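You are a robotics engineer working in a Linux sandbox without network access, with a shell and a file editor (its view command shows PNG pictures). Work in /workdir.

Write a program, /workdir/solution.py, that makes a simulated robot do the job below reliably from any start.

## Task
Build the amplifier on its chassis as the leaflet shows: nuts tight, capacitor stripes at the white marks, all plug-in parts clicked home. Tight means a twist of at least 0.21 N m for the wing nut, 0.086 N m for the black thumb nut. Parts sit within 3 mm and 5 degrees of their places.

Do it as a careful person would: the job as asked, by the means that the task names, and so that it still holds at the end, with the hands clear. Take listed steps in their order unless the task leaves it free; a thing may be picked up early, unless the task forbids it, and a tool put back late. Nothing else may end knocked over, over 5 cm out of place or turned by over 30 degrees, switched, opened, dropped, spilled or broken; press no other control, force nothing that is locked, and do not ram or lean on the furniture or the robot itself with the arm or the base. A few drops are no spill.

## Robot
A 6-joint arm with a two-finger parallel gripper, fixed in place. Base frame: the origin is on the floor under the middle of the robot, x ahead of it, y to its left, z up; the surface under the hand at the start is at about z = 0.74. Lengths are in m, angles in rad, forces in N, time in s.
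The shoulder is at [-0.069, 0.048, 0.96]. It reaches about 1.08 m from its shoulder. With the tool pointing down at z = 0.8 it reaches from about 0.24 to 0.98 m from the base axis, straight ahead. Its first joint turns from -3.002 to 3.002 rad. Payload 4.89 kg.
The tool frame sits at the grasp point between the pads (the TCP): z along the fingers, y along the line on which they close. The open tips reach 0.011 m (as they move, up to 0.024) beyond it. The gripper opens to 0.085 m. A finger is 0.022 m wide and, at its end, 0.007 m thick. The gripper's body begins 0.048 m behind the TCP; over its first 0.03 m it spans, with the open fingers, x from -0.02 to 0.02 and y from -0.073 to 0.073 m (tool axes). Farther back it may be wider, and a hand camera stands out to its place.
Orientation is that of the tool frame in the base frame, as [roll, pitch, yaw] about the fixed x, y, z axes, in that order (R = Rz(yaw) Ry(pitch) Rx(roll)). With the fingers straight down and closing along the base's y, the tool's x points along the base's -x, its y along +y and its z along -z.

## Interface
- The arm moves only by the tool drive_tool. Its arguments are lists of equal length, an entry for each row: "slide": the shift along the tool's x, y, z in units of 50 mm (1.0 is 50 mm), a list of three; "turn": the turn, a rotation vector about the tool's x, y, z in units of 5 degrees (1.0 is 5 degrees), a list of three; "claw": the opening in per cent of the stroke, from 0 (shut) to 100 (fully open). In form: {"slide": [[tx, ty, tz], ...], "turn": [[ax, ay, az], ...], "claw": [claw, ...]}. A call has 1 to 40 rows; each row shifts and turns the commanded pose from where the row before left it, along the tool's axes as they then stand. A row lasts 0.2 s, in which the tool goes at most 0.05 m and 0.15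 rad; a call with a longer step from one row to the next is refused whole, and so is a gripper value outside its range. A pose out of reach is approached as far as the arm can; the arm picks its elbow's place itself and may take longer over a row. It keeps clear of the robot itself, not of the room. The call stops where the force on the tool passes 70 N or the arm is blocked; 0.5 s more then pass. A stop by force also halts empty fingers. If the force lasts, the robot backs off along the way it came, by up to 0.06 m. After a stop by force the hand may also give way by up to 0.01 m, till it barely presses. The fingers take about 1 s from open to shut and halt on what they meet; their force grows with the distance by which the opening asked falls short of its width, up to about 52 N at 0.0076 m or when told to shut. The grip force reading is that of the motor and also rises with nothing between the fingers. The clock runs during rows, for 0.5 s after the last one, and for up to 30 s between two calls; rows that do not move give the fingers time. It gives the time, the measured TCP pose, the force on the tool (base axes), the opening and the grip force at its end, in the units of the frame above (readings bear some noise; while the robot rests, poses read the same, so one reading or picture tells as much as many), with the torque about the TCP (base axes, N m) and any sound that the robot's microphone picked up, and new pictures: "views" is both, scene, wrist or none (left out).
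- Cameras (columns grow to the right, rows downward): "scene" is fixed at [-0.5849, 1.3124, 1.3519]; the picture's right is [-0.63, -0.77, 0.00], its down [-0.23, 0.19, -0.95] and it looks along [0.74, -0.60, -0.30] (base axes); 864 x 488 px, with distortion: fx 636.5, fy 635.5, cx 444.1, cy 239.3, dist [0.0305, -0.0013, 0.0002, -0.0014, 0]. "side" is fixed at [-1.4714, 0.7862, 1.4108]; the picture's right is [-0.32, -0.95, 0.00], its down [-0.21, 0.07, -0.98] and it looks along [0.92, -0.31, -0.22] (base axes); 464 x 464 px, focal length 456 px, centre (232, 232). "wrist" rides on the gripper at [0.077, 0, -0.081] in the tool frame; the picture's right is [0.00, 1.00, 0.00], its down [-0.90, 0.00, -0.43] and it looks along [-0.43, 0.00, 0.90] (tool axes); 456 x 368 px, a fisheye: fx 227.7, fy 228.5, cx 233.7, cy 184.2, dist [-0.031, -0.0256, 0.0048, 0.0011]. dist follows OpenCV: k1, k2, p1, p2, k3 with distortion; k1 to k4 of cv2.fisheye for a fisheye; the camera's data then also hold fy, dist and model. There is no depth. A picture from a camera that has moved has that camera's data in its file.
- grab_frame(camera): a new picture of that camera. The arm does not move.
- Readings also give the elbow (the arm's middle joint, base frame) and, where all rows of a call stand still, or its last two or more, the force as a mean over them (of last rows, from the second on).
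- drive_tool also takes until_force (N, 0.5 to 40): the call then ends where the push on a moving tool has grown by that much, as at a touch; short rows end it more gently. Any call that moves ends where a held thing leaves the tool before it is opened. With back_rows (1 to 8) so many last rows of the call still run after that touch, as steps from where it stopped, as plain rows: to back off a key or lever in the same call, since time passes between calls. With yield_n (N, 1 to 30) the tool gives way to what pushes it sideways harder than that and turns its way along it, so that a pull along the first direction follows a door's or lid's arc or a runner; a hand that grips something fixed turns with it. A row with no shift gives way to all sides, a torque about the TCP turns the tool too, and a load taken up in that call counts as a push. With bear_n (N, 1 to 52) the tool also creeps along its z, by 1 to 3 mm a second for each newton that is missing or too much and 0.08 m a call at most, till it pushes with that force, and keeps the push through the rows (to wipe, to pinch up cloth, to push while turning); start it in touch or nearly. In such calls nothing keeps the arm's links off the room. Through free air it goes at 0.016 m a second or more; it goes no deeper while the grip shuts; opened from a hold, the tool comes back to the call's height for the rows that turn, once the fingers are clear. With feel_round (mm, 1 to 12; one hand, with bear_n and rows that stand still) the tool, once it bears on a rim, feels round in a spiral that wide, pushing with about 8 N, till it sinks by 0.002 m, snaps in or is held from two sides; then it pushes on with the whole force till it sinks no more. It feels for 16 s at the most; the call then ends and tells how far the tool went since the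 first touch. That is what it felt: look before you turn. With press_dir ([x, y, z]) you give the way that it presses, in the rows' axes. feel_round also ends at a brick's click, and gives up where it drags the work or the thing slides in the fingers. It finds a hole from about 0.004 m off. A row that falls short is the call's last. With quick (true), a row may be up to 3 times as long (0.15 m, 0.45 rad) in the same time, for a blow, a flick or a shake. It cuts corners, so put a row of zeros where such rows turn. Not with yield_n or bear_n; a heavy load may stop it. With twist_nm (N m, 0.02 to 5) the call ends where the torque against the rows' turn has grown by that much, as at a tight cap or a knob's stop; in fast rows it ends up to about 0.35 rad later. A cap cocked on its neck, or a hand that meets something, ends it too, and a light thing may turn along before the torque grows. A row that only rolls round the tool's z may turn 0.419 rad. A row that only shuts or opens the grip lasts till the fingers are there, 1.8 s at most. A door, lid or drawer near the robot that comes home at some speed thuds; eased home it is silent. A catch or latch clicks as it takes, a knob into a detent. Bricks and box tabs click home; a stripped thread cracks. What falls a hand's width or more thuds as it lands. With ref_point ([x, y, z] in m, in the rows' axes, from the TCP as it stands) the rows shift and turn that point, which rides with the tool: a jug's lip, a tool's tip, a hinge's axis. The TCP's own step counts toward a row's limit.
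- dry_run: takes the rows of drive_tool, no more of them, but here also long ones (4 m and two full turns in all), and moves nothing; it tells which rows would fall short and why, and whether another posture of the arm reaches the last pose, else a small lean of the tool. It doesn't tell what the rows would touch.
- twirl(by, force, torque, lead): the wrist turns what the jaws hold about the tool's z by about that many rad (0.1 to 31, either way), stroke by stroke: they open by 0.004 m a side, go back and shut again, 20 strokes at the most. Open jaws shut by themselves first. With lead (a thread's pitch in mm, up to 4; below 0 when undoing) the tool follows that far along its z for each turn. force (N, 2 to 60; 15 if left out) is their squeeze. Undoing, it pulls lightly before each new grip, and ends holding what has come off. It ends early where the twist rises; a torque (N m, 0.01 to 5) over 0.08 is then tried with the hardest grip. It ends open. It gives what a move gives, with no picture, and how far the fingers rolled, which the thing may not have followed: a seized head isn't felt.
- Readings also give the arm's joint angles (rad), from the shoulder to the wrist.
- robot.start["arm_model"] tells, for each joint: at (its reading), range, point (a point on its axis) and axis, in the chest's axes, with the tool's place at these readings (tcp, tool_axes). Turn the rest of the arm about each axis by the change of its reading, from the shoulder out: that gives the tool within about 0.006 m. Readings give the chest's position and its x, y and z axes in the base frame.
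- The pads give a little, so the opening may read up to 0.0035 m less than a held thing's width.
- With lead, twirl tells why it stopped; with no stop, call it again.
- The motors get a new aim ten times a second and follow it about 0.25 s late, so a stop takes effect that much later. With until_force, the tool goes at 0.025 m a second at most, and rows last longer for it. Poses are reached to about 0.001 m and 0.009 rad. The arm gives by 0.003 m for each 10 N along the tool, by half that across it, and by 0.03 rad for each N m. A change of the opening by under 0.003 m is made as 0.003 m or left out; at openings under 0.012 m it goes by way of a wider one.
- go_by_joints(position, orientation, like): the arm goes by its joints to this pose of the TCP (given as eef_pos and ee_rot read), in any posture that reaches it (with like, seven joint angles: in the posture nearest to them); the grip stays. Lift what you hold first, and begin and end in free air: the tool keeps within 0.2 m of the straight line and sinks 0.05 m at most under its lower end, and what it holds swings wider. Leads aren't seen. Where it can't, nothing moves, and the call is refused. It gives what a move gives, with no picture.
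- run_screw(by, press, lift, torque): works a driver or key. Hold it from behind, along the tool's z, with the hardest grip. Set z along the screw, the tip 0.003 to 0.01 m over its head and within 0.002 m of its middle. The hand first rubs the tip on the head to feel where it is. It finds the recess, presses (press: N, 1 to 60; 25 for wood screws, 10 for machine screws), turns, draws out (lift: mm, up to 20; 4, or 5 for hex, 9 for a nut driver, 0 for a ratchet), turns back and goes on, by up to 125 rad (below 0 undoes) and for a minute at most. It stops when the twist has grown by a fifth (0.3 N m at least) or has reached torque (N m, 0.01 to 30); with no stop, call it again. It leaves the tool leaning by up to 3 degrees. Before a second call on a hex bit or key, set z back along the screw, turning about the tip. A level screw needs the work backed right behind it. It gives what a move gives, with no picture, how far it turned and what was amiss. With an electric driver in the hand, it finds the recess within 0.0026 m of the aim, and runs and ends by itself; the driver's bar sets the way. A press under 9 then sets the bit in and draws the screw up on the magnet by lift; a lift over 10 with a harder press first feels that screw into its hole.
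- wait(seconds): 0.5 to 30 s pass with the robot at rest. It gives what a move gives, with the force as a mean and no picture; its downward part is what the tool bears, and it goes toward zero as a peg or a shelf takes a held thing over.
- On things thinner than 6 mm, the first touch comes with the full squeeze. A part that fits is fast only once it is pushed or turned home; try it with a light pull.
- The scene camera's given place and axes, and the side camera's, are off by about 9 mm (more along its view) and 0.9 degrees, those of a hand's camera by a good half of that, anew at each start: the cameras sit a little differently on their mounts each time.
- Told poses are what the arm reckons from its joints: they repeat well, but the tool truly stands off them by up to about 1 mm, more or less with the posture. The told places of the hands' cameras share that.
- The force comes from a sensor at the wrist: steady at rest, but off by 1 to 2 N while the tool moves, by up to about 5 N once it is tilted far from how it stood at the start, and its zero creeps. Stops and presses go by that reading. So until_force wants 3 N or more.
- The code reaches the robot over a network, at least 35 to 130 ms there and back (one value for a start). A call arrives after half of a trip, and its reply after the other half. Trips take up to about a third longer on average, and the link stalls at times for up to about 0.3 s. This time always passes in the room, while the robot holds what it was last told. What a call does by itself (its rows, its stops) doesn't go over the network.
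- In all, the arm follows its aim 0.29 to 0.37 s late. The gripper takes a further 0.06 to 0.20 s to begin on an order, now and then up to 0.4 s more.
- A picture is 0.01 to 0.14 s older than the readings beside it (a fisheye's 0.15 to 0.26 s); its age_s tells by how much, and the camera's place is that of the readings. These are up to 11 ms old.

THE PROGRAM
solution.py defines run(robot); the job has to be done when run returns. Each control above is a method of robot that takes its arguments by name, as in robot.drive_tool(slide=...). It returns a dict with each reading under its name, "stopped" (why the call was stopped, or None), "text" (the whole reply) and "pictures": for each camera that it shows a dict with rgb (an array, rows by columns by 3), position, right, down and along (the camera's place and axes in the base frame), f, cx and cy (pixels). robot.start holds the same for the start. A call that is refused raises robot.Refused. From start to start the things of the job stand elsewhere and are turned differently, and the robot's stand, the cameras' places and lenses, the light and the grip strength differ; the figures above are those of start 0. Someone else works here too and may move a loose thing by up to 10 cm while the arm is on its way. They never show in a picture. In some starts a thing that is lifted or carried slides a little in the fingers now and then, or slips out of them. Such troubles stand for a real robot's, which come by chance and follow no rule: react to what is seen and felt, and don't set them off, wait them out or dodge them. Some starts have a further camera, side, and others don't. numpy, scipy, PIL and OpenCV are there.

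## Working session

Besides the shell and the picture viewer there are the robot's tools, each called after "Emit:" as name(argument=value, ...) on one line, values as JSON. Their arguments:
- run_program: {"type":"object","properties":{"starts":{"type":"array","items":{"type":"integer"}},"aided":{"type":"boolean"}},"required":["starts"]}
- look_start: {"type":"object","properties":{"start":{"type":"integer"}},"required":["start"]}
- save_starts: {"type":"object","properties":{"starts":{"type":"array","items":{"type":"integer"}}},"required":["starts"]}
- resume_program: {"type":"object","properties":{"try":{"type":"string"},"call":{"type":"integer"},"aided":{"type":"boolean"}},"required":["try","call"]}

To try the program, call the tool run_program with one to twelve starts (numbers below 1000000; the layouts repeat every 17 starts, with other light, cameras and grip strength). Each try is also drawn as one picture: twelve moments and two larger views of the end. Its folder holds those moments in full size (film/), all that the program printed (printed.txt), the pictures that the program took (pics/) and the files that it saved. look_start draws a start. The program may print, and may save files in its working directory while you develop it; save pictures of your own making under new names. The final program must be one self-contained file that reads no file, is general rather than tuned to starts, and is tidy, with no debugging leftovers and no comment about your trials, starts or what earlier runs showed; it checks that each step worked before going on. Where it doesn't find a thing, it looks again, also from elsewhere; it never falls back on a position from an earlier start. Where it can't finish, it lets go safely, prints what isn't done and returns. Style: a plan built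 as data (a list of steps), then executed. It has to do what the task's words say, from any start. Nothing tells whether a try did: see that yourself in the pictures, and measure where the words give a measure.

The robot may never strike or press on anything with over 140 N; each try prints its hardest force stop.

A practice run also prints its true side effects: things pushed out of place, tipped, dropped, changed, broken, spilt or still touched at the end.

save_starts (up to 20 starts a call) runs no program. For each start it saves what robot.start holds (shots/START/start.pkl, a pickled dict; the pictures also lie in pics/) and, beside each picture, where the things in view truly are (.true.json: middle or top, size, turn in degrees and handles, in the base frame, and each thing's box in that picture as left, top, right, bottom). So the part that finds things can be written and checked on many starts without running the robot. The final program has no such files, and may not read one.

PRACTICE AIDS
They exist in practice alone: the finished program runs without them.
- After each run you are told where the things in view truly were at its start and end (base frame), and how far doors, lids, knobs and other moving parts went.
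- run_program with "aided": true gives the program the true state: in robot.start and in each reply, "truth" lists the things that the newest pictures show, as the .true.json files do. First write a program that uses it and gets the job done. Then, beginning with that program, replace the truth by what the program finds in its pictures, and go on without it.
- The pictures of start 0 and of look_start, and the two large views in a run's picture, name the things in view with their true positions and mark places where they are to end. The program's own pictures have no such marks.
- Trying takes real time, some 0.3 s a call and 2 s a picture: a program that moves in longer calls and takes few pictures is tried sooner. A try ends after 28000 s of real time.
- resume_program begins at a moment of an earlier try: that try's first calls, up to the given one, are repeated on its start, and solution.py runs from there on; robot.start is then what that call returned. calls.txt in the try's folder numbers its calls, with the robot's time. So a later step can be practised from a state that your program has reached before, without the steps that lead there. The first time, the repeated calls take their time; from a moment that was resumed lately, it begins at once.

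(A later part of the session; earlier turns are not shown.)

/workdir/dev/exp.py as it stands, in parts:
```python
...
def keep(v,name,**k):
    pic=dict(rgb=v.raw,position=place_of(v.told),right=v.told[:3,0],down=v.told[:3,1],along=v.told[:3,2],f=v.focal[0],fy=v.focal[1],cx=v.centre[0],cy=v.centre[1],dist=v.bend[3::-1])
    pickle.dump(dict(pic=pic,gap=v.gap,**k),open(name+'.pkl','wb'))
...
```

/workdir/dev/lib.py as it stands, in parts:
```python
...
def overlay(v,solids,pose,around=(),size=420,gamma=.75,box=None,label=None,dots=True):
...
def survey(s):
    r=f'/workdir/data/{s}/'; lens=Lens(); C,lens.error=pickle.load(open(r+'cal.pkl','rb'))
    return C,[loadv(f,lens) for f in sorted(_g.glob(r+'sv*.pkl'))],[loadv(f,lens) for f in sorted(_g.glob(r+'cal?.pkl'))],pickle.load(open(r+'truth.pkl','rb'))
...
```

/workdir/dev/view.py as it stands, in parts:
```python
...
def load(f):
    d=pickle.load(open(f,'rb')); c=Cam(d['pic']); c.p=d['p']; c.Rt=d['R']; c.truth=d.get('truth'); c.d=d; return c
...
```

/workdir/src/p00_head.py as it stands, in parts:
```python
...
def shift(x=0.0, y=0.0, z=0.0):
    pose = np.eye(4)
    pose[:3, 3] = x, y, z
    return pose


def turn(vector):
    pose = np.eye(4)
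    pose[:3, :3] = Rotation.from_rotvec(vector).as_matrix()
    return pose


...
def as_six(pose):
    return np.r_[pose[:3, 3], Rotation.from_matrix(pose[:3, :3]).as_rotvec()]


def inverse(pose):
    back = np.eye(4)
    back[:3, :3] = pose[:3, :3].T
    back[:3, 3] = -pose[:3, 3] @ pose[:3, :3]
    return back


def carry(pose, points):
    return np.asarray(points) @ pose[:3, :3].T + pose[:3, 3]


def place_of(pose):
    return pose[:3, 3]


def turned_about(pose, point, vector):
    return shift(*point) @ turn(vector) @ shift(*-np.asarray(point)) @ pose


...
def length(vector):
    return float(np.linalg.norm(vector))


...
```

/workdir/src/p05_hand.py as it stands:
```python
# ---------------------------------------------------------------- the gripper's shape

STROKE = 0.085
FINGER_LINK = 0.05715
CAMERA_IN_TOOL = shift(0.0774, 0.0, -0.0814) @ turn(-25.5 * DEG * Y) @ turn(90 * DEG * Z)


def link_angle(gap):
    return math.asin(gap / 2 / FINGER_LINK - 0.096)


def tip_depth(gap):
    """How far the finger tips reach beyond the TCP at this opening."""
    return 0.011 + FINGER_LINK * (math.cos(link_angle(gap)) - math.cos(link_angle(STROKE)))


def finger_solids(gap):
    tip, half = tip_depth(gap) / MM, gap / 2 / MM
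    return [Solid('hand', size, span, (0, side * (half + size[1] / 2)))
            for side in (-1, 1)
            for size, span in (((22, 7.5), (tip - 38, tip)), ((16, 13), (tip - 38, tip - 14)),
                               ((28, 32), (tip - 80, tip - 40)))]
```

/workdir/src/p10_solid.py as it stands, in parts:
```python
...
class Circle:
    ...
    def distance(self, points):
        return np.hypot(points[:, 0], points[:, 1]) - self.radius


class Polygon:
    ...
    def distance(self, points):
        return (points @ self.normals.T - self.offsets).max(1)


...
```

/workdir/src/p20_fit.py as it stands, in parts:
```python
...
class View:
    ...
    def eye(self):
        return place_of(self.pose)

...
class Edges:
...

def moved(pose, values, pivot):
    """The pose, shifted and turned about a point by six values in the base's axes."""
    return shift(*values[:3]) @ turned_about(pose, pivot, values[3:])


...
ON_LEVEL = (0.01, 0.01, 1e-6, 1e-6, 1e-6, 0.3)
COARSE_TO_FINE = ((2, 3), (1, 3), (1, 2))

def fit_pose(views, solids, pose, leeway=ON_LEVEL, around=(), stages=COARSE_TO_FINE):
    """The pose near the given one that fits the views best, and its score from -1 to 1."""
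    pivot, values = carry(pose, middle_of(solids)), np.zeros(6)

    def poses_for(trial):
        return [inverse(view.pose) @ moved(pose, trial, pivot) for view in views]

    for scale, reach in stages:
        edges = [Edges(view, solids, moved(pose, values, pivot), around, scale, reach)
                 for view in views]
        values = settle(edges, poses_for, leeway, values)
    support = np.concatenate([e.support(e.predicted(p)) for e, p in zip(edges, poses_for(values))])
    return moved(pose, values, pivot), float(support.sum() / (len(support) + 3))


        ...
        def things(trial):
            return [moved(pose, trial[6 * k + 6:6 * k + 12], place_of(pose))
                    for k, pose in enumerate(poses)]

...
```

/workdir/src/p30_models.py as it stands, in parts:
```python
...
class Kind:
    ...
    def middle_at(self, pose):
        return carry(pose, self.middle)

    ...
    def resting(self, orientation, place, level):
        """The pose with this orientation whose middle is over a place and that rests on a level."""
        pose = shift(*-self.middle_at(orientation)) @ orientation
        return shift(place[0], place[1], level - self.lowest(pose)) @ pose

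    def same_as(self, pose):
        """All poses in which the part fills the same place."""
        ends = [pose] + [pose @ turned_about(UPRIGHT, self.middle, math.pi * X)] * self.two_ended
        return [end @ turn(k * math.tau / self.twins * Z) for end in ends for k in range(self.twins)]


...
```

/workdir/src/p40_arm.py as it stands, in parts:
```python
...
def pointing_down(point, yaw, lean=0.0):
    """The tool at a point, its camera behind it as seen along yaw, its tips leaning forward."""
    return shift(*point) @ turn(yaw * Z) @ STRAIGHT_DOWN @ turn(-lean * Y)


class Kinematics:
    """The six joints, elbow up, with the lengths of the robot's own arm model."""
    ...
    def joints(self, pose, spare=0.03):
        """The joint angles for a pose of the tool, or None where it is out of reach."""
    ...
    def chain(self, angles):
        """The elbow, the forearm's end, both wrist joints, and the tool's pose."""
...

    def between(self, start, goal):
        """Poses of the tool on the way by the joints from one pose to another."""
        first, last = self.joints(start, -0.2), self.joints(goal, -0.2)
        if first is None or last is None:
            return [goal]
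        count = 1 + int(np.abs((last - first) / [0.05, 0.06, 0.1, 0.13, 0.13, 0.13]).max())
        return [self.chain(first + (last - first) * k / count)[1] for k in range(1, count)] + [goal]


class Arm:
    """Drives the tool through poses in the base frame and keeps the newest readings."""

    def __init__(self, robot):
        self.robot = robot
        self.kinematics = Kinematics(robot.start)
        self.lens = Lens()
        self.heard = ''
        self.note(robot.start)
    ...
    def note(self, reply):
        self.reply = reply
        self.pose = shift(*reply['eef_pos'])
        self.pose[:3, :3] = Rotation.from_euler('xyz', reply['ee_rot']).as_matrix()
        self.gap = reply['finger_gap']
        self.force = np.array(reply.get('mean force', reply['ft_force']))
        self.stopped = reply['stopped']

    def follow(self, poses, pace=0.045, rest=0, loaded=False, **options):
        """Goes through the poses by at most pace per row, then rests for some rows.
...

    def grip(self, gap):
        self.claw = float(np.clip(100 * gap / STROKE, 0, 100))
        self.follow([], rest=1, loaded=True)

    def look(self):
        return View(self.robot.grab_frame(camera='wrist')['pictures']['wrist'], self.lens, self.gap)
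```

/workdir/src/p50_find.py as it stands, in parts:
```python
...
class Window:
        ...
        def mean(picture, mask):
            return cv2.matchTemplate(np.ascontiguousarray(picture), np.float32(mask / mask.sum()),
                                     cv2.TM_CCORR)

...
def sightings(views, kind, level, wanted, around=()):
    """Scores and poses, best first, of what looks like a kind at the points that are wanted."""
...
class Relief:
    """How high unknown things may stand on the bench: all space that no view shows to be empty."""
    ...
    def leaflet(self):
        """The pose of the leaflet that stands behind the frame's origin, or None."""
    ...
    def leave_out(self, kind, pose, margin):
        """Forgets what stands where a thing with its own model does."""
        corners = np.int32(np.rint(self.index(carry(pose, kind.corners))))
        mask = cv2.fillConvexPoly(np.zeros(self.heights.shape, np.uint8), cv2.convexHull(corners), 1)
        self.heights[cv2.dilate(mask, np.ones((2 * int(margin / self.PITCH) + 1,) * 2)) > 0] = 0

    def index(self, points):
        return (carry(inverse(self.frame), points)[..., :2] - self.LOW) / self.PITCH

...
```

View /workdir/pics/a.png

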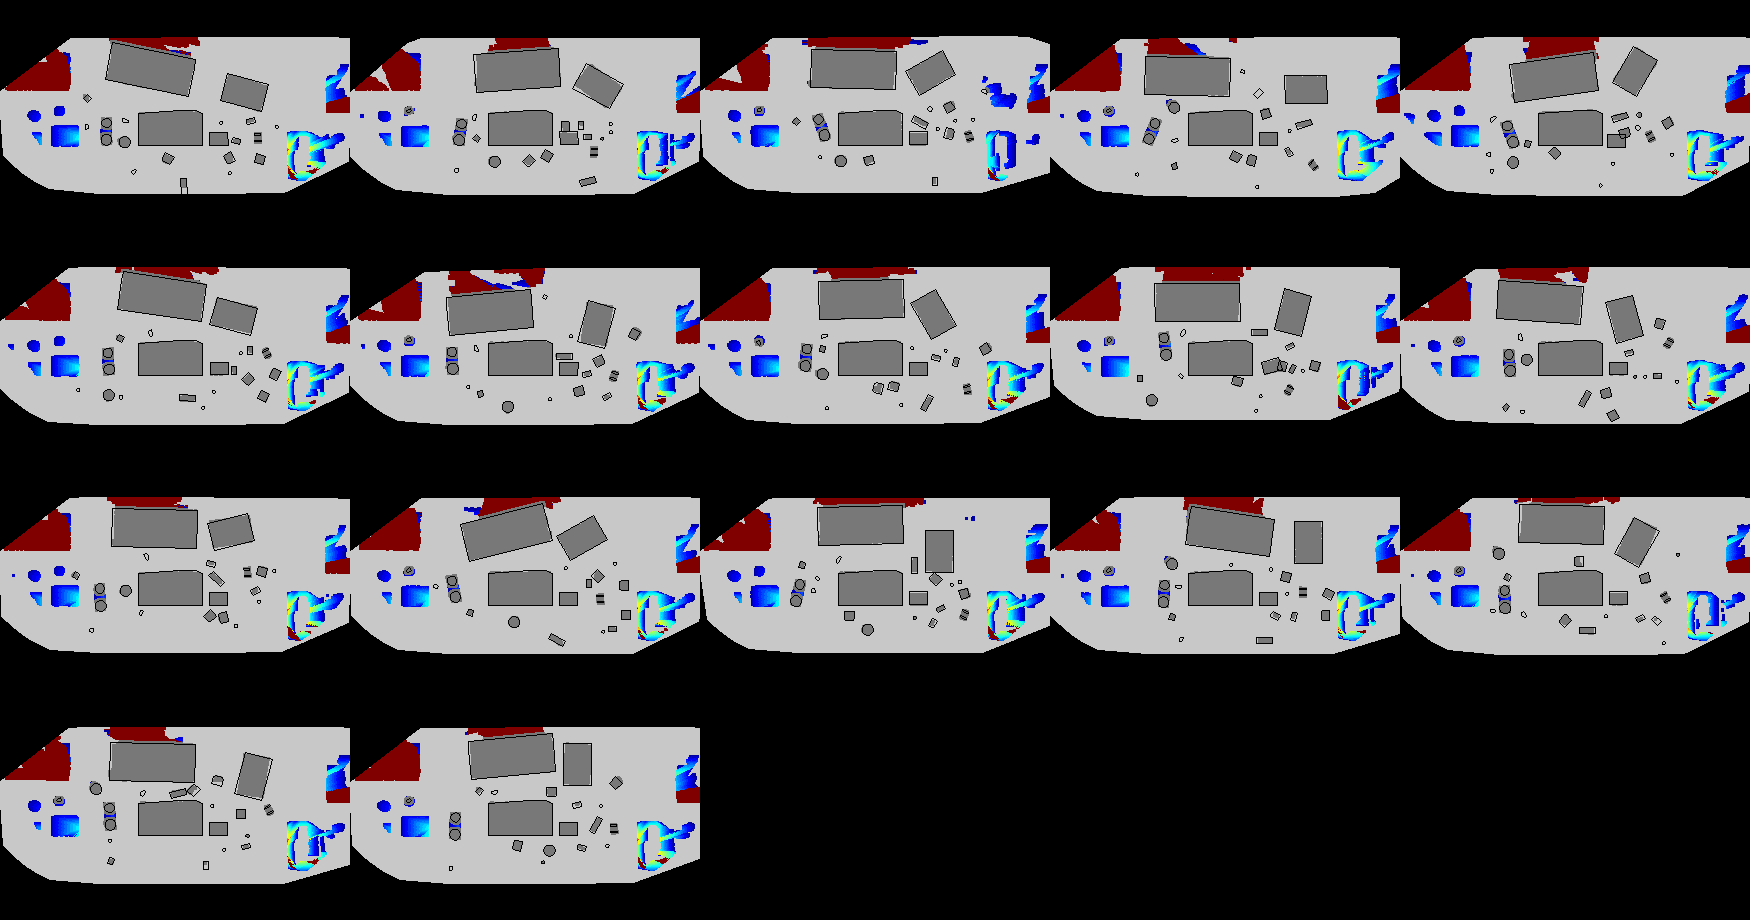

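```bash
cd /workdir && grep -ho '"name": "[^"]*", "centre": [^]]*], "size": [^]]*]' -r shots/*/pics/*.true.json 2>/dev/null | sed 's/"centre[^]]*], //' | sort | uniq -c | sort -rn | tail -12; ls shots/0 shots/0/pics | head -20; python - <<'E'
import json,glob,collections
c=collections.Counter()
for f in glob.glob('/workdir/shots/*/**/*.true.json',recursive=True):
    d=json.load(open(f)); d=d if isinstance(d,list) else d.get('things',d)
    for t in d: c[(t['name'],tuple(t['size']))]+=1
print([k for k,n in c.items() if n<25])
E
```

```text
     78 "name": "grey ribbed knob", "size": [0.016, 0.016, 0.016]
     51 "name": "yellow fuse cover", "size": [0.045, 0.045, 0.019]
     51 "name": "wing nut", "size": [0.032, 0.012, 0.016]
     51 "name": "rubber pad", "size": [0.056, 0.056, 0.004]
     51 "name": "ring transformer", "size": [0.058, 0.058, 0.03]
     51 "name": "green main board", "size": [0.21, 0.14, 0.026]
     51 "name": "clamp disc", "size": [0.048, 0.048, 0.004]
     51 "name": "blue relay", "size": [0.029, 0.013, 0.027]
     51 "name": "blue control board", "size": [0.08, 0.03, 0.031]
     18 "name": "white ceramic fuse", "size": [0.032, 0.006, 0.006]
      3 "name": "scrap tray", "size": [0.13, 0.105, 0.022]
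      3 "name": "disc rest", "size": [0.06, 0.14, 0.02]
shots/0:
pics
start.pkl

shots/0/pics:
000_scene.json
000_scene.png
000_scene.true.json
000_side.json
000_side.png
000_side.true.json
000_wrist.json
000_wrist.png
000_wrist.true.json
[('white ceramic fuse', (0.032, 0.006, 0.006)), ('disc rest', (0.06, 0.14, 0.02)), ('scrap tray', (0.13, 0.105, 0.022))]
```

```bash
cd /workdir && cat >> src/p05_hand.py <<'E'


def finger_points(gap):
    """Points on both fingers' skin, and the room that each of them wants."""
    tip, half = tip_depth(gap) / MM, gap / 2 / MM
    points = []
    for back, wide, thick, room in ((0, 11, 7.5, 0.4), (4, 11, 7.5, 0.4), (9, 11, 9, 0.6),
                                    (14, 11, 13, 0.8), (22, 11, 13, 1), (30, 11, 14, 1),
                                    (40, 14, 31, 1), (52, 19, 33, 3), (68, 19, 36, 3)):
        points += [(x * wide, side * (half + y * thick), tip - back, room)
                   for x in np.linspace(-1, 1, 7 if back < 10 else 5) for y in (0, 0.5, 1)
                   for side in (-1, 1) if back in (0, 40) or abs(x) == 1 or y != 0.5]
    return np.array(points) * MM


# Balls (x, y, z, radius) that hold the gripper's body and the camera, with room to spare.
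HAND_BALLS = np.array([(0, y, -68, 25) for y in (-45, -22, 0, 22, 45)]
                      + [(0, 0, z, 44) for z in (-105, -135, -165, -195)]
                      + [(84, 0, -92, 25), (58, 0, -106, 20), (-30, 0, -95, 26)]) * MM


def finger_balls(gap):
    """Balls that hold the fingers on their way through the air."""
    tip, half = tip_depth(gap) / MM, gap / 2 / MM
    return np.array([(0, side * (half + out), tip - back, radius) for side in (-1, 1) for back, out, radius
                     in ((4, 4, 16), (22, 7, 18), (48, 16, 27), (72, 18, 29))]) * MM
E
cat > src/p60_world.py <<'E'
# ---------------------------------------------------------------- what is known to stand where

@dataclass(eq=False)
class Thing:
    kind: Kind
    pose: np.ndarray
    loose: bool = True

    @property
    def middle(self):
        return self.kind.middle_at(self.pose)

    def outline(self):
        return cv2.convexHull(np.float32(carry(self.pose, self.kind.corners)[:, :2]))

    def covers(self, point, margin):
        return cv2.pointPolygonTest(self.outline(), (float(point[0]), float(point[1])), True) > -margin


class World:
    """The things with a model, and the relief of all else."""

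    FAR = 0.03

    def __init__(self):
        self.things = []
        self.relief = self.roofs = None

    def take_relief(self, relief):
        self.relief = relief
        self.roofs = [cv2.dilate(relief.heights, cv2.getStructuringElement(cv2.MORPH_ELLIPSE, (n, n)))
                      for n in (3, 11, 21)]

    def scene(self, point, without=(), within=0.08):
        """The models that may show near a point."""
        return [(thing.kind.solids, thing.pose) for thing in self.things if thing not in without
                and length(thing.middle - point) < thing.kind.radius + within]

    def room(self, points, radii, without=(), only=None):
        """The room, up to FAR, that is left round each of some balls."""
        flat, radii = points.reshape(-1, 3), np.broadcast_to(radii, points.shape[:-1]).ravel()
        room = np.full(len(flat), self.FAR)
        if only is None:
            roof = 0 if self.relief is None else np.choose(
                np.digitize(radii, (0.008, 0.032)), [self.relief.at(r, flat) for r in self.roofs])
            room = np.minimum(room, flat[:, 2] - radii - BENCH_HEIGHT - roof)
        for thing in only or self.things:
            near = np.flatnonzero(np.linalg.norm(flat - thing.middle, axis=1)
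                                  < thing.kind.radius + radii + self.FAR)
            if thing in without or not len(near):
                continue
            local = carry(inverse(thing.pose), flat[near])
            for solid in thing.kind.solids:
                close = np.linalg.norm(local - solid.middle, axis=1) < solid.radius + radii[near] + room[near]
                if close.any():
                    some = near[close]
                    room[some] = np.minimum(room[some], solid.distance(local[close]) - radii[some])
        return room.reshape(points.shape[:-1])

    def free_distance(self, without):
        """For each cell of the relief, how far the nearest thing or edge of the bench is."""
        free = np.uint8(self.relief.bench & (self.relief.heights == 0))
        for thing in self.things:
            if thing not in without:
                corners = self.relief.index(carry(thing.pose, thing.kind.corners))
                cv2.fillConvexPoly(free, cv2.convexHull(np.int32(np.rint(corners))), 0)
        return cv2.distanceTransform(free, cv2.DIST_L2, 5) * self.relief.PITCH


# ---------------------------------------------------------------- planning grips and ways

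HOVER = 0.045
LEAN_LIMIT = 62 * DEG


@dataclass
class Move:
    """A way to take a thing to a goal. hold is the tool's pose in the thing's frame."""
    cost: float
    hold: np.ndarray
    width: float
    opening: float
    source: np.ndarray
    goal: np.ndarray


def lean_of(tool):
    return math.acos(np.clip(-tool[2, 2], -1, 1))


def grip_frames(kind, pose):
    """Each grip of a kind with each way to turn the finger tips, which stand at the grip's middle."""
    level = math.atan2(pose[2, 1], pose[2, 0]) if kind.cylinder and abs(pose[2, 2]) < 0.9 else 0
    for grip in kind.grips:
        spins = range(SPINS // kind.twins if kind.cylinder else 1)
        other = X if grip.axis[2] else Z
        for spin, sign, step in itertools.product(spins, (1, -1), range(1 if grip.axis[2] else 24)):
            frame = np.eye(4)
            frame[:3, :3] = np.array([np.cross(other, sign * grip.axis), sign * grip.axis, -other]).T
            spun = turn((level + spin * math.tau / SPINS) * Z)
            frame = spun @ shift(*grip.patch.mean(0)) @ frame @ turn(step * 15 * DEG * Y)
            yield grip, frame, carry(inverse(frame) @ spun, grip.patch)


def seatings(patch):
    """Where the tips may stand from a grip's middle, and how well the pads cover its faces there."""
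    deepest = min(patch[:, 2].max() / MM + 5, 34 + patch[:, 2].min() / MM)
    places = np.array([(x, 0, z) for x in (0, -2, 2, -4, 4, -6, 6, -8, 8)
                       for z in np.arange(deepest, patch[:, 2].min() / MM + 1, -1.5)]) * MM
    away = patch - places[:, None]
    cover = np.clip(np.minimum(0.011 - np.abs(away[..., 0]), -away[..., 2]) / 0.002, 0, 1).mean(1)
    worth = cover - 25 * np.abs(places[:, 0])
    return places[cover > 0.4], worth[cover > 0.4]


class Planner:
    def __init__(self, world, kinematics):
        self.world, self.kinematics = world, kinematics

    def body_balls(self, angles, extra=()):
        """Balls round the wrist, the forearm and the hand's body, and more in the tool's frame."""
        (elbow, end, root, centre), tool = self.kinematics.chain(angles)
        balls = np.vstack([HAND_BALLS, *extra])
        return np.vstack([np.c_[carry(tool, balls[:, :3]), balls[:, 3]], [*centre, 0.068], [*root, 0.068],
                          *[[*(end + (elbow - end) * k / 4), 0.066] for k in range(3)]])

    def body_room(self, postures, extra=(), without=()):
        balls = np.array([self.body_balls(angles, extra) for angles in postures])
        return self.world.room(balls[..., :3], balls[..., 3], without).min(1)

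    def posture_cost(self, tool, without=()):
        """How awkward it is for the arm to come down to this pose; None where it cannot."""
        angles = self.kinematics.joints(tool, 0.12)
        if angles is None or self.kinematics.joints(shift(0, 0, HOVER + 0.02) @ tool) is None:
            return None
        room = self.body_room([angles], without=without)[0]
        if room < 0 or abs(math.sin(angles[4])) < 0.35:
            return None
        return (0.3 * max(0, 1 - room / 0.015) + 0.3 * max(0, 0.6 - angles[2])
                + 0.01 * angles[5] ** 2 + 0.15 * lean_of(tool) ** 2)

    def seating_costs(self, thing, pose, tips, width, opening, places):
        """The cost of each place of the tips about a pose of the tips; inf where they do not fit."""
        tool = tips @ shift(0, 0, -tip_depth(width))
        cost = self.posture_cost(tool, [thing])
        if cost is None:
            return None
        opened = finger_points(opening)
        skin = np.vstack([opened, finger_points(width)])
        points = carry(tool, skin[None, :, :3] + places[:, None])
        room = self.world.room(points, skin[:, 3], [thing]).min(1)
        own = self.world.room(points[:, :len(opened)], opened[:, 3], only=[Thing(thing.kind, pose)]).min(1)
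        return np.where(np.minimum(room, own) > 0, cost + 0.5 * np.maximum(0, 1 - room / 0.002), np.inf)

    def moves(self, thing, goals, leans=(0, LEAN_LIMIT)):
        """Ways to take a thing to any of some poses, with a lean in a range there, best first."""
        kind, found, known = thing.kind, [], {}

        def cheapest(poses, limits, grip, frame, opening, places):
            options = []
            for pose in poses:
                tips = pose @ frame
                if abs(tips[2, 1]) < 0.4 and limits[0] <= lean_of(tips) <= limits[1]:
                    key = (grip, len(places), *np.round(tips[:3].ravel(), 4))
                    if key not in known:
                        known[key] = self.seating_costs(thing, pose, tips, grip.width, opening, places)
                    if known[key] is not None:
                        options.append((known[key] + 3 * abs(tips[2, 1]), pose))
            return options

        sources, goals = kind.same_as(thing.pose), [same for goal in goals for same in kind.same_as(goal)]
        for grip, frame, patch in grip_frames(kind, thing.pose):
            if not any(leans[0] <= lean_of(goal @ frame) <= leans[1] for goal in goals):
                continue
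            places, worth = seatings(patch)
            opening = grip.width + 0.007
            starts = cheapest(sources, (0, LEAN_LIMIT), grip, frame, opening, places)
            if not starts or np.isinf([cost for cost, _ in starts]).all():
                continue
            start_costs = np.array([cost for cost, _ in starts])
            for cost, goal in cheapest(goals, leans, grip, frame, opening, places):
                total = cost + start_costs.min(0) - worth
                best = total.argmin()
                if np.isfinite(total[best]):
                    hold = frame @ shift(*places[best] - tip_depth(grip.width) * Z)
                    found.append(Move(total[best], hold, grip.width, opening,
                                      starts[start_costs[:, best].argmin()][1], goal))
        return sorted(found, key=lambda move: move.cost)

    def spots(self, thing, towards, count=4):
        """Roomy places on the bench, well within reach, to put a thing down on its way."""
        relief, free = self.world.relief, self.world.free_distance([thing])
        cells = relief.cells[..., :2]
        out = np.linalg.norm(cells - self.kinematics.base[:2], axis=-1)
        way = np.linalg.norm(cells - thing.middle[:2], axis=-1) + np.linalg.norm(cells - towards[:2], axis=-1)
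        worth = np.minimum(free, thing.kind.radius + 0.06) - 0.06 * way - np.maximum(0, np.abs(out - 0.6) - 0.14)
        for _ in range(count):
            spot = cells.reshape(-1, 2)[worth.argmax()]
            worth[np.linalg.norm(cells - spot, axis=-1) < 0.09] = -1
            yield spot, free

    def resting_places(self, thing, stance, spot, free):
        """Poses of a thing in a stance on a spot that leave room round it."""
        kind = thing.kind
        low, high = kind.corners.min(0), kind.corners.max(0)
        box = np.stack(np.meshgrid(*np.linspace(low, high, 9).T), -1).reshape(-1, 3)
        twins = kind.twins if abs(stance[2, 2]) > 0.9 else 1
        poses = [kind.resting(turn(yaw * DEG * Z) @ stance, spot, BENCH_HEIGHT)
                 for yaw in np.arange(0, 360 / twins, 15 if twins == SPINS else 30)]
        return [pose for pose in poses if self.world.relief.at(free, carry(pose, box)).min() > 0.012]

    def way(self, start, goal, extra, without=()):
        """Legs of tool poses from one pose in the air to another, as low as is free; or None."""
        ends = [self.kinematics.joints(pose, -0.02) for pose in (start, goal)]
        if ends[0] is None or ends[1] is None:
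            return None
        least = min(0.008, *self.body_room(ends, extra, without) - 0.001)
        lower, higher = sorted((start[2, 3], goal[2, 3]))
        for level in [lower, *(higher + np.arange(0, 0.4, 0.025))]:
            lifted = [self.kinematics.raised(q, level - pose[2, 3]) for q, pose in zip(ends, (start, goal))]
            corners = [ends[0], *lifted, ends[1]]
            legs = [self.kinematics.between(a, b, 4) for a, b in zip(corners, corners[1:]) if length(a - b) > 1e-6]
            if all(self.body_room(leg, extra, without).min() >= least for leg in legs):
                return [[self.kinematics.chain(q)[1] for q in leg[3::4]] for leg in legs]
        return None
E
python - <<'E'
s=open('/workdir/src/p40_arm.py').read()
i=s.index("    def between(self"); j=s.index("class Arm")
s=s[:i]+'''    def raised(self, angles, height):
        """The posture after lifting the tool from the shoulder, if the height is above zero."""
        swing = max(0, height) / length((self.chain(angles)[0][2] - self.base)[:2])
        return angles - swing * np.array([0, 1, 0, 1, 0, 0])

    @staticmethod
    def between(first, last, per_row=1):
        """Postures on the way from one to another, so many for each row that it takes."""
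        rows = 1 + int(np.abs((last - first) / [0.045, 0.045, 0.08, 0.12, 0.12, 0.12]).max())
        return np.linspace(first, last, rows * per_row + 1)[1:]


'''+s[j:]
open('/workdir/src/p40_arm.py','w').write(s)
s=open('/workdir/src/p20_fit.py').read()
s=s.replace('''def moved(pose, values, pivot):
    """The pose, shifted and turned about a point by six values in the base's axes."""
    return shift(*values[:3]) @ turned_about(pose, pivot, values[3:])
''','''def moved(pose, values, pivot, axes=np.eye(3)):
    """The pose, shifted and turned about a point by six values along some axes."""
    return shift(*axes @ values[:3]) @ turned_about(pose, pivot, axes @ values[3:])
''')
s=s.replace("leeway=ON_LEVEL, around=(), stages=COARSE_TO_FINE):","leeway=ON_LEVEL, around=(), stages=COARSE_TO_FINE, axes=np.eye(3)):")
s=s.replace("moved(pose, trial, pivot) for view","moved(pose, trial, pivot, axes) for view").replace("moved(pose, values, pivot)","moved(pose, values, pivot, axes)")
s=s.replace("def moved(pose, values, pivot, axes, axes=np.eye(3))","def moved(pose, values, pivot, axes=np.eye(3))")
open('/workdir/src/p20_fit.py','w').write(s)
E
grep -n "moved(" src/p20_fit.py
cat >> dev/lib.py <<'E'
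KINDS={k.name:k for k in list(globals().values()) if isinstance(k,Kind)}
def world_of(s):
    "world from the truth-seeded poses"
    C,V,K,truth=survey(s); V=V+K[:1]; w=World(); R=Relief(V,C); w.things=[Thing(CHASSIS,C,False),Thing(LEAFLET,R.leaflet(),False)]
    w.things+=[Thing(KINDS[n],P) for n,P in pickle.load(open('/workdir/dev/poses.pkl','rb'))[s] if n!='disc rest']
    F=sightings(V,CARD_RACK,.74,lambda p:length(p-carry(C,[.24,-.05,0]))<.06); w.things.append(Thing(CARD_RACK,F[0][1],False))
    for t in w.things: R.leave_out(t.kind,t.pose,.012 if t.kind not in (PAD,DISC) else .02)
    w.take_relief(R); return w,C
def kin(s=0): return Kinematics(pickle.load(open(f'/workdir/shots/{s}/start.pkl','rb')))
E
cat > dev/t_plan.py <<'E'
from lib import *
B=lambda x,y,z,R=UPRIGHT:shift((47+x)*MM,y*MM,(20+z)*MM)@R
SEATS=[(PAD,shift(-.118,0,.008)),(RING,shift(-.118,0,.012)),(DISC,shift(-.118,0,.042)),(WING_NUT,shift(-.118,0,.049)),(BOARD,B(0,0,0)),(THUMB_NUT,B(-96,61,6)),(THUMB_NUT,B(96,-61,6)),
 (FUSE,B(-50,-19,15,X_UP)),(FUSE,B(-50,-41,15,X_UP)),(RELAY,B(-66,28,2)),(COVER,B(-66,-30,2)),(CAPACITOR,B(-15,40,2)),(CAPACITOR,B(-15,-40,2)),(CARD,B(30,30,2)),(CARD,B(68,30,2)),(CONTROL,B(48,-34,2)),(GREY_KNOB,B(28,-34,22)),(GREY_KNOB,B(53,-34,22)),(ORANGE_KNOB,B(78,-34,22))]
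def d(m): return f'c{m.cost:.2f} lean {lean_of(m.source@m.hold)/DEG:.0f}/{lean_of(m.goal@m.hold)/DEG:.0f} w{m.width*1e3:.0f} tip{(carry(m.hold,[0,0,tip_depth(m.width)])*1e3).round(1)}'
for s in map(int,sys.argv[1:]):
    w,C=world_of(s); p=Planner(w,kin(s)); print('==',s)
    for kind,S in SEATS:
        t=[t for t in w.things if t.kind is kind and t.loose]
        if not t: print(kind.name,'missing'); continue
        t=t[0]; t0=time.time(); leans=(0,LEAN_LIMIT) if kind in(CARD,BOARD) else (0,.01)
        M=p.moves(t,[C@S@turn(0*Z)],leans if leans[1]>.1 else (0,.02)); txt=''
        if not M:
            for st in (UPRIGHT,t.pose):
                for spot,free in p.spots(t,place_of(C@S)):
                    M=p.moves(t,p.resting_places(t,st,spot,free))
                    if M: break
                if M: break
            if M:
                txt=('stand ' if st is UPRIGHT else 'SHIFT ')+d(M[0]); t.pose=M[0].goal; M=p.moves(t,[C@S],leans if leans[1]>.1 else (0,.02))
        print(f'{kind.name:16s}',txt,'|',d(M[0]) if M else 'NONE',f'{time.time()-t0:.1f}s',flush=True)
        t.pose=C@S; t.loose=False
E
cd dev; python t_plan.py 3 4
```

```text
216:def moved(pose, values, pivot, axes=np.eye(3)):
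235:        return [inverse(view.pose) @ moved(pose, trial, pivot, axes) for view in views]
238:        edges = [Edges(view, solids, moved(pose, values, pivot, axes), around, scale, reach)
242:    return moved(pose, values, pivot, axes), float(support.sum() / (len(support) + 3))
262:            return [moved(pose, trial[6 * k + 6:6 * k + 12], place_of(pose))
== 3
rubber pad        | c-0.15 lean 0/0 w56 tip[0. 0. 1.] 1.0s
ring transformer  | c-1.00 lean 0/0 w58 tip[-0.  0. 24.] 4.0s
clamp disc        | c-0.72 lean 0/0 w48 tip[ 0.   0.  -0.5] 1.1s
wing nut         stand c0.79 lean 60/30 w32 tip[0.  4.4 6.4] | c-1.00 lean 0/0 w32 tip[0.  0.  2.5] 0.5s
main board        | c-0.94 lean 0/0 w20 tip[-15.  -0.   5.] 2.0s
thumb nut        stand c-0.27 lean 60/30 w16 tip[4.  0.  9.1] | c-1.00 lean 0/0 w16 tip[0.  0.  6.5] 3.5s
thumb nut        stand c-0.25 lean 60/30 w16 tip[4.  0.  9.1] | c-1.00 lean 0/0 w16 tip[0.  0.  3.5] 3.3s
fuse              | c-0.26 lean 0/0 w32 tip[-1. -0. 16.] 0.3s
fuse              | c-0.26 lean 0/0 w32 tip[-1. -0. 16.] 0.3s
relay            stand c0.19 lean 30/60 w29 tip[ 0.   0.  17.5] | c-0.85 lean 0/0 w29 tip[ 0. -0.  9.] 1.7s
fuse cover        | c-0.75 lean 0/0 w45 tip[-0.   0.   3.5] 0.4s
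capacitor        stand c-0.33 lean 30/60 w25 tip[-4.3 -0.  22.5] | c-0.84 lean 0/0 w25 tip[ 0.   0.  10.5] 5.1s
capacitor        stand c-0.20 lean 30/60 w25 tip[-4.3 -0.  22.5] | c-0.86 lean 0/0 w25 tip[ 0.  0. 12.] 4.9s
amplifier card    | c0.16 lean 30/60 w38 tip[ 6.6  0.  29. ] 0.3s
amplifier card    | c-0.04 lean 30/60 w38 tip[ 6.6  0.  29. ] 0.5s
control board     | c-0.99 lean 0/0 w13 tip[5.  0.  7.5] 0.2s
grey knob         | c-0.70 lean 0/0 w16 tip[2. 0. 3.] 2.2s
grey knob         | c-0.47 lean 0/0 w16 tip[0. 0. 3.] 1.8s
orange knob missing
== 4
rubber pad        | c-0.15 lean 0/0 w56 tip[0. 0. 1.] 1.0s
ring transformer  | c-1.00 lean 0/0 w58 tip[-0.  0. 24.] 3.6s
clamp disc        | c-0.72 lean 0/0 w48 tip[ 0.   0.  -0.5] 1.1s
wing nut         SHIFT c-1.00 lean 0/0 w32 tip[ 0.  -3.5 10.8] | NONE 3.1s
main board        | c-0.55 lean 30/30 w12 tip[-9.5  0.   8.5] 0.2s
thumb nut        stand c-0.24 lean 60/30 w16 tip[4.  0.  9.1] | c-1.00 lean 0/0 w16 tip[0.  0.  6.5] 3.4s
thumb nut        stand c-0.24 lean 60/30 w16 tip[4.  0.  9.1] | c-1.00 lean 0/0 w16 tip[0.  0.  3.5] 3.2s
fuse              | c-0.26 lean 0/0 w32 tip[-1. -0. 16.] 0.3s
fuse              | c-0.26 lean 0/0 w32 tip[-1. -0. 16.] 0.2s
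relay            stand c0.23 lean 30/60 w29 tip[ 0.  -0.  17.5] | c-0.84 lean 0/0 w29 tip[ 0. -0.  9.] 1.2s
fuse cover        | c-0.74 lean 0/0 w45 tip[-0.   0.   3.5] 0.3s
capacitor         | c-0.84 lean 0/0 w25 tip[ 0.   0.  10.5] 3.5s
capacitor         | c-0.85 lean 0/0 w25 tip[ 0.   0.  10.5] 3.7s
amplifier card    | c-0.08 lean 30/60 w38 tip[ 6.6  0.  29. ] 0.5s
amplifier card missing
control board     | c-0.97 lean 0/0 w13 tip[5.  0.  7.5] 0.1s
grey knob         | c-0.69 lean 0/0 w16 tip[2. 0. 3.] 2.1s
grey knob         | c-0.75 lean 0/0 w16 tip[0. 0. 3.] 2.1s
orange knob missing
```

```bash
cd /workdir && python - <<'E'
s=open('/workdir/src/p05_hand.py').read()
i=s.index("    points = []"); j=s.index("    return np.array(points)")
s=s[:i]+'''    points = []
    for back, wide, thick, room, count in (
            (0, 11, 7.5, 0.4, 7), (2, 11, 7.5, 0.4, 3), (4, 11, 7.5, 0.4, 3), (6, 11, 8, 0.4, 3),
            (9, 11, 9, 0.6, 5), (14, 11, 13, 0.8, 5), (22, 11, 13, 1, 3), (30, 11, 14, 1, 3),
            (40, 14, 31, 1, 5), (52, 19, 33, 3, 3), (68, 19, 36, 3, 3)):
        points += [(x * wide, side * (half + y * thick), tip - back, room)
                   for x in np.linspace(-1, 1, count) for side in (-1, 1)
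                   for y in ((0, 0.33, 0.67, 1) if back in (0, 40) else (0, 1))]
'''+s[j:]
open('/workdir/src/p05_hand.py','w').write(s)
s=open('/workdir/src/p40_arm.py').read()
s=s.replace('''    def grip(self, gap):''','''    def go_exactly(self, pose):
        """A short way through the air by the joints, which the rows' steps do not blur."""
        angles = Rotation.from_matrix(pose[:3, :3]).as_euler('xyz')
        self.note(self.robot.go_by_joints(position=place_of(pose).tolist(), orientation=angles.tolist()))
        self.aim = pose

    def grip(self, gap):''')
open('/workdir/src/p40_arm.py','w').write(s)
E
cat > dev/exp2.py <<'E'
from exp import *
B=lambda x,y,z,R=UPRIGHT:shift((47+x)*MM,y*MM,(20+z)*MM)@R
def up(P,h): return shift(0,0,h)@P
def f3(x,k=1): return np.round(np.array(x)*k,1).tolist()
class H:
    def __init__(s,robot,start):
        s.r=robot; s.a=Arm(robot); s.w,s.C=world_of(start); s.a.lens.error=pickle.load(open(f'/workdir/data/{start}/cal.pkl','rb'))[1]
        s.p=Planner(s.w,kin(start)); s.a.kinematics=s.p.kinematics; s.held=None; s.n=0; s.chassis=s.w.things[0]
    def state(s,name): pickle.dump(([(t.kind.name,t.pose,t.loose) for t in s.w.things],s.a.aim,s.a.claw,s.held and s.w.things.index(s.held),getattr(s,'hold',None)),open(f'/workdir/data/st_{name}.pkl','wb')); print('state',name,'clock',s.a.reply['clock'])
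    def load(s,name):
        T,s.a.aim,s.a.claw,h,s.hold=pickle.load(open(f'/workdir/data/st_{name}.pkl','rb')); s.w.things=[Thing(KINDS[n],P,l) for n,P,l in T]; s.held=h and s.w.things[h]; s.chassis=s.w.things[0]
    def get(s,kind,loose=True): return [t for t in s.w.things if t.kind is kind and t.loose==loose][0]
    def travel(s,goal,rest=2):
        extra=[finger_balls(s.a.gap)]
        if s.held: c=carry(inverse(s.hold),s.held.kind.corners); extra.append(np.c_[c,np.full(len(c),.004)])
        legs=s.p.way(s.a.aim,goal,extra,[s.held]); assert legs is not None
        ok=s.a.follow([p for leg in legs for p in leg+leg[-1:]],rest=rest)
        if not ok: print('STOPPED',s.a.stopped)
    def snap(s,name,kind=None,P=None,around=()):
        v=s.a.look(); s.n+=1; keep(v,f'{s.n:02d}_{name}',mount=s.a.lens.error); return v
    def draw(s,v,kind,P,around=(),name=''): cv2.imwrite(f'o{s.n:02d}_{name}.png',overlay(v,kind.solids,P,around,label=name))
    def look_at(s,pt,d=.165):
        best=[]; q0=s.a.kinematics.joints(s.a.aim,-.1)
        for yaw in np.arange(0,360,30)*DEG:
            for lean in (0,.35,.7):
                T=pointing_down([0,0,0],yaw,lean); T=shift(*(pt-carry(T,place_of(CAMERA_IN_TOOL)+d*np.array([-.35,0,.937]))))@T
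                q=s.a.kinematics.joints(T,.1)
                if q is not None and s.p.body_room([q],[finger_balls(.085)])[0]>.008: best.append((lean+.2*abs(q[5]),T))
        s.travel(min(best,key=lambda b:b[0])[1])
    def take(s,t,goals,leans=(0,LEAN_LIMIT),squeeze=0.02,pick=None):
        s.a.claw=100; s.look_at(t.middle,.165+.5*max(0,t.kind.radius-.03)); v=s.snap('see'); ar=s.w.scene(t.middle,[t])
        t.pose,sc=fit_pose([v],t.kind.solids,t.pose,around=ar); s.draw(v,t.kind,t.pose,ar,'see')
        M=s.p.moves(t,goals(),leans); m=M[0] if pick is None else [m for m in M if pick(m)][0]; t.pose=m.source
        s.a.claw=100*m.opening/STROKE; s.travel(up(m.source@m.hold,HOVER)); v2=s.snap('hover')
        P,sc2=fit_pose([v,v2],t.kind.solids,t.pose,around=ar); d=place_of(P)-place_of(t.pose); t.pose=P
        T=P@m.hold; s.a.go_exactly(up(T,.03)); s.a.follow([up(T,.004)]); s.a.follow([T],pace=.002,rest=2); f0=s.a.force
        s.a.grip(max(0,m.width-squeeze)); s.a.follow([],rest=2,loaded=True); f1=s.a.force
        s.hold=inverse(t.pose)@s.a.pose; s.held=t
        v=s.snap('held'); P2,sc3=fit_pose([v],t.kind.solids,t.pose,(.002,.002,1e-4,.01,.01,.05),around=ar); s.draw(v,t.kind,P2,ar,'held')
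        print(t.kind.name,'scores',f3([sc,sc2,sc3],100),'hover d',f3(d,1e3),'lean',round(lean_of(T)/DEG),'gap',s.a.gap,'F',f3(f0),f3(f1),'closing moved',f3(as_six(inverse(t.pose)@P2)[:3],1e3))
        s.hold=inverse(P2)@s.a.pose
        s.a.follow([up(s.a.aim,.004)],pace=.002); s.a.follow([up(s.a.aim,HOVER)]); return m
    def inhand(s,v):
        t=s.held; P=v.tool@inverse(s.hold); ar=s.w.scene(place_of(P),[t],.15)
        P2,sc=fit_pose([v],t.kind.solids,P,(.002,.0005,.0005,.005,.03,.01),ar,axes=v.tool[:3,:3]); s.draw(v,t.kind,P2,ar,'inhand')
        print('  in hand',f3(v.tool[:3,:3].T@(t.kind.middle_at(P2)-t.kind.middle_at(P)),1e3),f3(as_six(inverse(P)@P2)[3:],1/DEG),round(sc,2)); s.hold=inverse(P2)@v.tool; return P2
    def hover(s,goal,base,h):
        "goal: pose now; base thing gets refitted"
        rel=inverse(base.pose)@goal; s.travel(up(goal@s.hold,h+.012)); s.a.follow([up(goal@s.hold,h)],rest=3); v=s.snap('over'); P=s.inhand(v)
        ar=s.w.scene(base.middle,[s.held,base],.2)+[(s.held.kind.solids,P)]
        Pb,sc=fit_pose([v],base.kind.solids,base.pose,around=ar); s.draw(v,base.kind,Pb,ar,'base')
        print('  base moved',f3(place_of(Pb@rel)-place_of(goal),1e3),round(sc,2)); base.pose=Pb; return Pb@rel
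    def probe(s,goal,h,lim=40,over=.02,step=.001):
        s.a.go_exactly(up(goal@s.hold,h)); s.a.follow([],rest=3); f0=s.a.force; log=[]
        for k in range(int((h+over)/step)):
            s.a.follow([up(s.a.aim,-step)],rest=3,loaded=True); f=s.a.force-f0; z=(s.a.pose@inverse(s.hold))[2,3]-goal[2,3]
            snd=s.a.reply.get('sound'); log.append(f'{z*1e3:.1f}:{f[2]:.0f}'+(f'({f[0]:.0f},{f[1]:.0f})' if length(f[:2])>2 else '')+(f'[{snd}]' if snd else ''))
            if f[2]>lim or s.a.stopped: break
        print('  probe',' '.join(log),s.a.stopped or ''); return f[2]
    def release(s,open_by=.007,ease=0.):
        t=s.held; t.pose=s.a.pose@inverse(s.hold)
        if ease>3: s.a.follow([up(s.a.aim,(ease-2)*.0003)],rest=1,loaded=True)
        s.a.grip(s.a.gap+open_by); s.held=None; s.a.follow([up(s.a.aim,.004)],pace=.002); s.a.follow([up(s.a.aim,HOVER)],rest=2)
    def stand(s,t,near):
        def goals():
            spot,free=next(s.p.spots(t,near)); return s.p.resting_places(t,UPRIGHT,spot,free)
        m=s.take(t,goals); s.travel(up(m.goal@s.hold,HOVER)); s.inhand(s.snap('stand')); f=s.probe(m.goal,.003,lim=2.5,over=.003); s.release(); t.pose=m.goal
    def fit(s,t,seat,base,h,lim=40,leans=(0,.02),release=True,pre=0,**k):
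        m=s.take(t,lambda:[up(base.pose@seat,pre)],leans,**k); goal=s.hover(up(m.goal,-pre),base,max(h,.02))
        f=s.probe(goal,h,lim)
        if release: s.release(ease=f); t.loose=False; s.snap('done')
        return goal
E
cat > solution.py <<'E'
import sys; sys.path.insert(0,'/workdir/dev')
from exp2 import *
def run(robot):
    h=H(robot,3); a=h.a; a.follow([up(a.pose,HIGH-a.pose[2,3])])
    print(list(a.reply))
    for kind,z,hh in ((PAD,8,47),(RING,12,43),(DISC,42,13)):
        t=h.get(kind); m=h.take(t,lambda:[h.chassis.pose@shift(-.118,0,z*MM)],(0,.02)); goal=h.hover(m.goal,h.chassis,hh*MM+.008)
        t0=a.reply['clock']; a.go_exactly(up(goal@h.hold,hh*MM)); print('exact took',a.reply['clock']-t0,f3(as_six(inverse(a.aim)@a.pose),1e3))
        a.follow([up(goal@h.hold,.003)],until_force=5,pace=.004); print(a.reply['text'][:300] if a.stopped else 'down')
        f=h.probe(goal,.003,5); h.release(ease=f); t.loose=False; t.pose=goal; h.snap('done')
    t=h.get(WING_NUT); h.stand(t,t.middle); h.state('wing')
E
```

```text
(no output)
```

Emit:
run_program(starts=[3])

```text
start 3: the program ran to its end; ended at 156 s after 110 calls; force stops 0; side effects: none; picture: runs/012_start3/film.png
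truly, at the start (base frame, m): rubber pad middle [0.489, 0.307, 0.762], turned -111.0 degrees; ring transformer middle [0.647, 0.182, 0.755], turned -93.0 degrees; clamp disc middle [0.57, 0.276, 0.762], turned -111.0 degrees; green main board middle [0.736, -0.478, 0.753], turned 89.0 degrees; wing nut middle [0.484, 0.179, 0.746], turned 107.0 degrees; black thumb nut middle [0.315, 0.367, 0.748], turned -108.0 degrees; black thumb nut middle [0.392, 0.389, 0.748], turned 93.0 degrees; white ceramic fuse middle [0.346, -0.523, 0.753], turned -51.0 degrees; white ceramic fuse middle [0.371, -0.503, 0.753], turned -51.0 degrees; yellow fuse cover middle [0.616, -0.277, 0.749], turned 13.0 degrees; blue relay middle [0.356, 0.182, 0.746], turned 15.0 degrees; striped capacitor middle [0.424, -0.391, 0.752], turned 122.0 degrees; striped capacitor middle [0.717, -0.24, 0.752], turned 43.0 degrees; red amplifier card middle [0.4, -0.124, 0.747], turned -25.0 degrees; red amplifier card middle [0.384, -0.205, 0.747], turned -110.0 degrees; blue control board middle [0.565, -0.468, 0.755], turned -77.0 degrees
truly, at the end (base frame, m): rubber pad middle [0.539, 0.068, 0.75], turned -136.0 degrees; ring transformer middle [0.54, 0.067, 0.767], turned -120.0 degrees; clamp disc middle [0.54, 0.068, 0.784], turned -135.0 degrees; green main board middle [0.736, -0.478, 0.753], turned 89.0 degrees; wing nut middle [0.486, 0.19, 0.748], turned 90.0 degrees; black thumb nut middle [0.315, 0.367, 0.748], turned -108.0 degrees; black thumb nut middle [0.392, 0.389, 0.748], turned 93.0 degrees; yellow fuse cover middle [0.616, -0.277, 0.749], turned 13.0 degrees; blue relay middle [0.356, 0.182, 0.746], turned 15.0 degrees; striped capacitor middle [0.424, -0.391, 0.752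], turned 122.0 degrees; striped capacitor middle [0.717, -0.24, 0.752], turned 43.0 degrees; red amplifier card middle [0.4, -0.124, 0.747], turned -25.0 degrees; red amplifier card middle [0.384, -0.205, 0.747], turned -110.0 degrees; blue control board middle [0.565, -0.468, 0.755], turned -77.0 degrees; disc rest middle [0.53, 0.292, 0.75], turned -111.0 degrees; amplifier chassis middle [0.545, -0.05, 0.767], turned -90.0 degrees
['stopped', 'text', 'clock', 'eef_pos', 'ee_rot', 'ft_force', 'torque', 'finger_gap', 'gripper_force', 'joint angles', 'elbow', "joints allow a turn about the tool's z of", 'chest position', 'chest axes', 'pictures']
rubber pad scores [65.2, 59.0, 58.9] hover d [0.0, -0.1, -0.0] lean 0 gap 0.0541 F [0.2, -0.1, 0.8] [0.3, -0.1, 1.2] closing moved [0.2, -0.4, 0.0]
  in hand [0.2, 0.6, 0.2] [0.1, -0.2, -0.0] 0.82
  base moved [-1.0, 0.3, 0.0] 0.57
exact took 1.1999999999999993 [0.2, 0.4, 0.1, 0.0, -5.5, -0.0]
down
  probe 1.8:-0 0.6:-0 0.2:2 0.2:3 0.1:5 
ring transformer scores [31.0, 18.6, 3.9] hover d [0.1, -0.1, -0.0] lean 0 gap 0.0559 F [0.1, -0.2, 0.2] [-0.1, -0.7, 0.8] closing moved [-1.0, -0.9, 0.0]
  in hand [0.7, 1.0, 0.5] [-0.1, 2.0, -0.0] 0.52
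  base moved [0.1, -0.0, 0.0] 0.58
exact took 1.2000000000000028 [-0.4, -0.0, -0.1, 0.8, -0.5, -2.2]
clock: 69.6
eef_pos: [0.5389, 0.0673, 0.7845]
ee_rot: [3.129, 0.044, 2.874]
ft_force: [0.7, 0.1, -3.1]
torque: [0.01, 0.07, 0.01]
finger_gap: 0.0559
gripper_force: 60.0
joint angles: [-0.145, 0.363, 0.0, 2.236, 2.644, 1.564, 0.12]
elbow: [0.2099, -0.0151, 1.3568]
joints allow a turn about the tool's
  probe 1.8:0 0.7:0 0.5:3 0.5:6 
clamp disc scores [64.0, 56.0, 29.7] hover d [-0.0, -0.1, -0.0] lean 0 gap 0.0481 F [0.6, -0.1, 0.4] [0.8, -0.4, 1.2] closing moved [0.1, -0.6, 0.0]
  in hand [0.9, 0.4, -0.1] [-0.0, -0.6, 0.0] 0.6
  base moved [0.2, 0.2, 0.0] 0.63
exact took 1.2000000000000028 [-0.0, 0.2, 0.1, -1.0, -0.1, -1.6]
down
  probe 1.6:-0 0.6:0 0.6:1 0.3:3 0.3:6 
wing nut scores [50.7, 53.1, 38.9] hover d [-0.0, -0.0, 0.0] lean 60 gap 0.032 F [2.7, 0.5, -1.5] [2.6, 0.6, -1.1] closing moved [0.5, -0.0, -0.6]
  in hand [0.3, 0.4, -0.0] [-0.2, 0.2, 0.2] 0.64
  probe 1.8:-0 0.6:0 0.0:1 -0.1:3 
state wing clock 156.3
```

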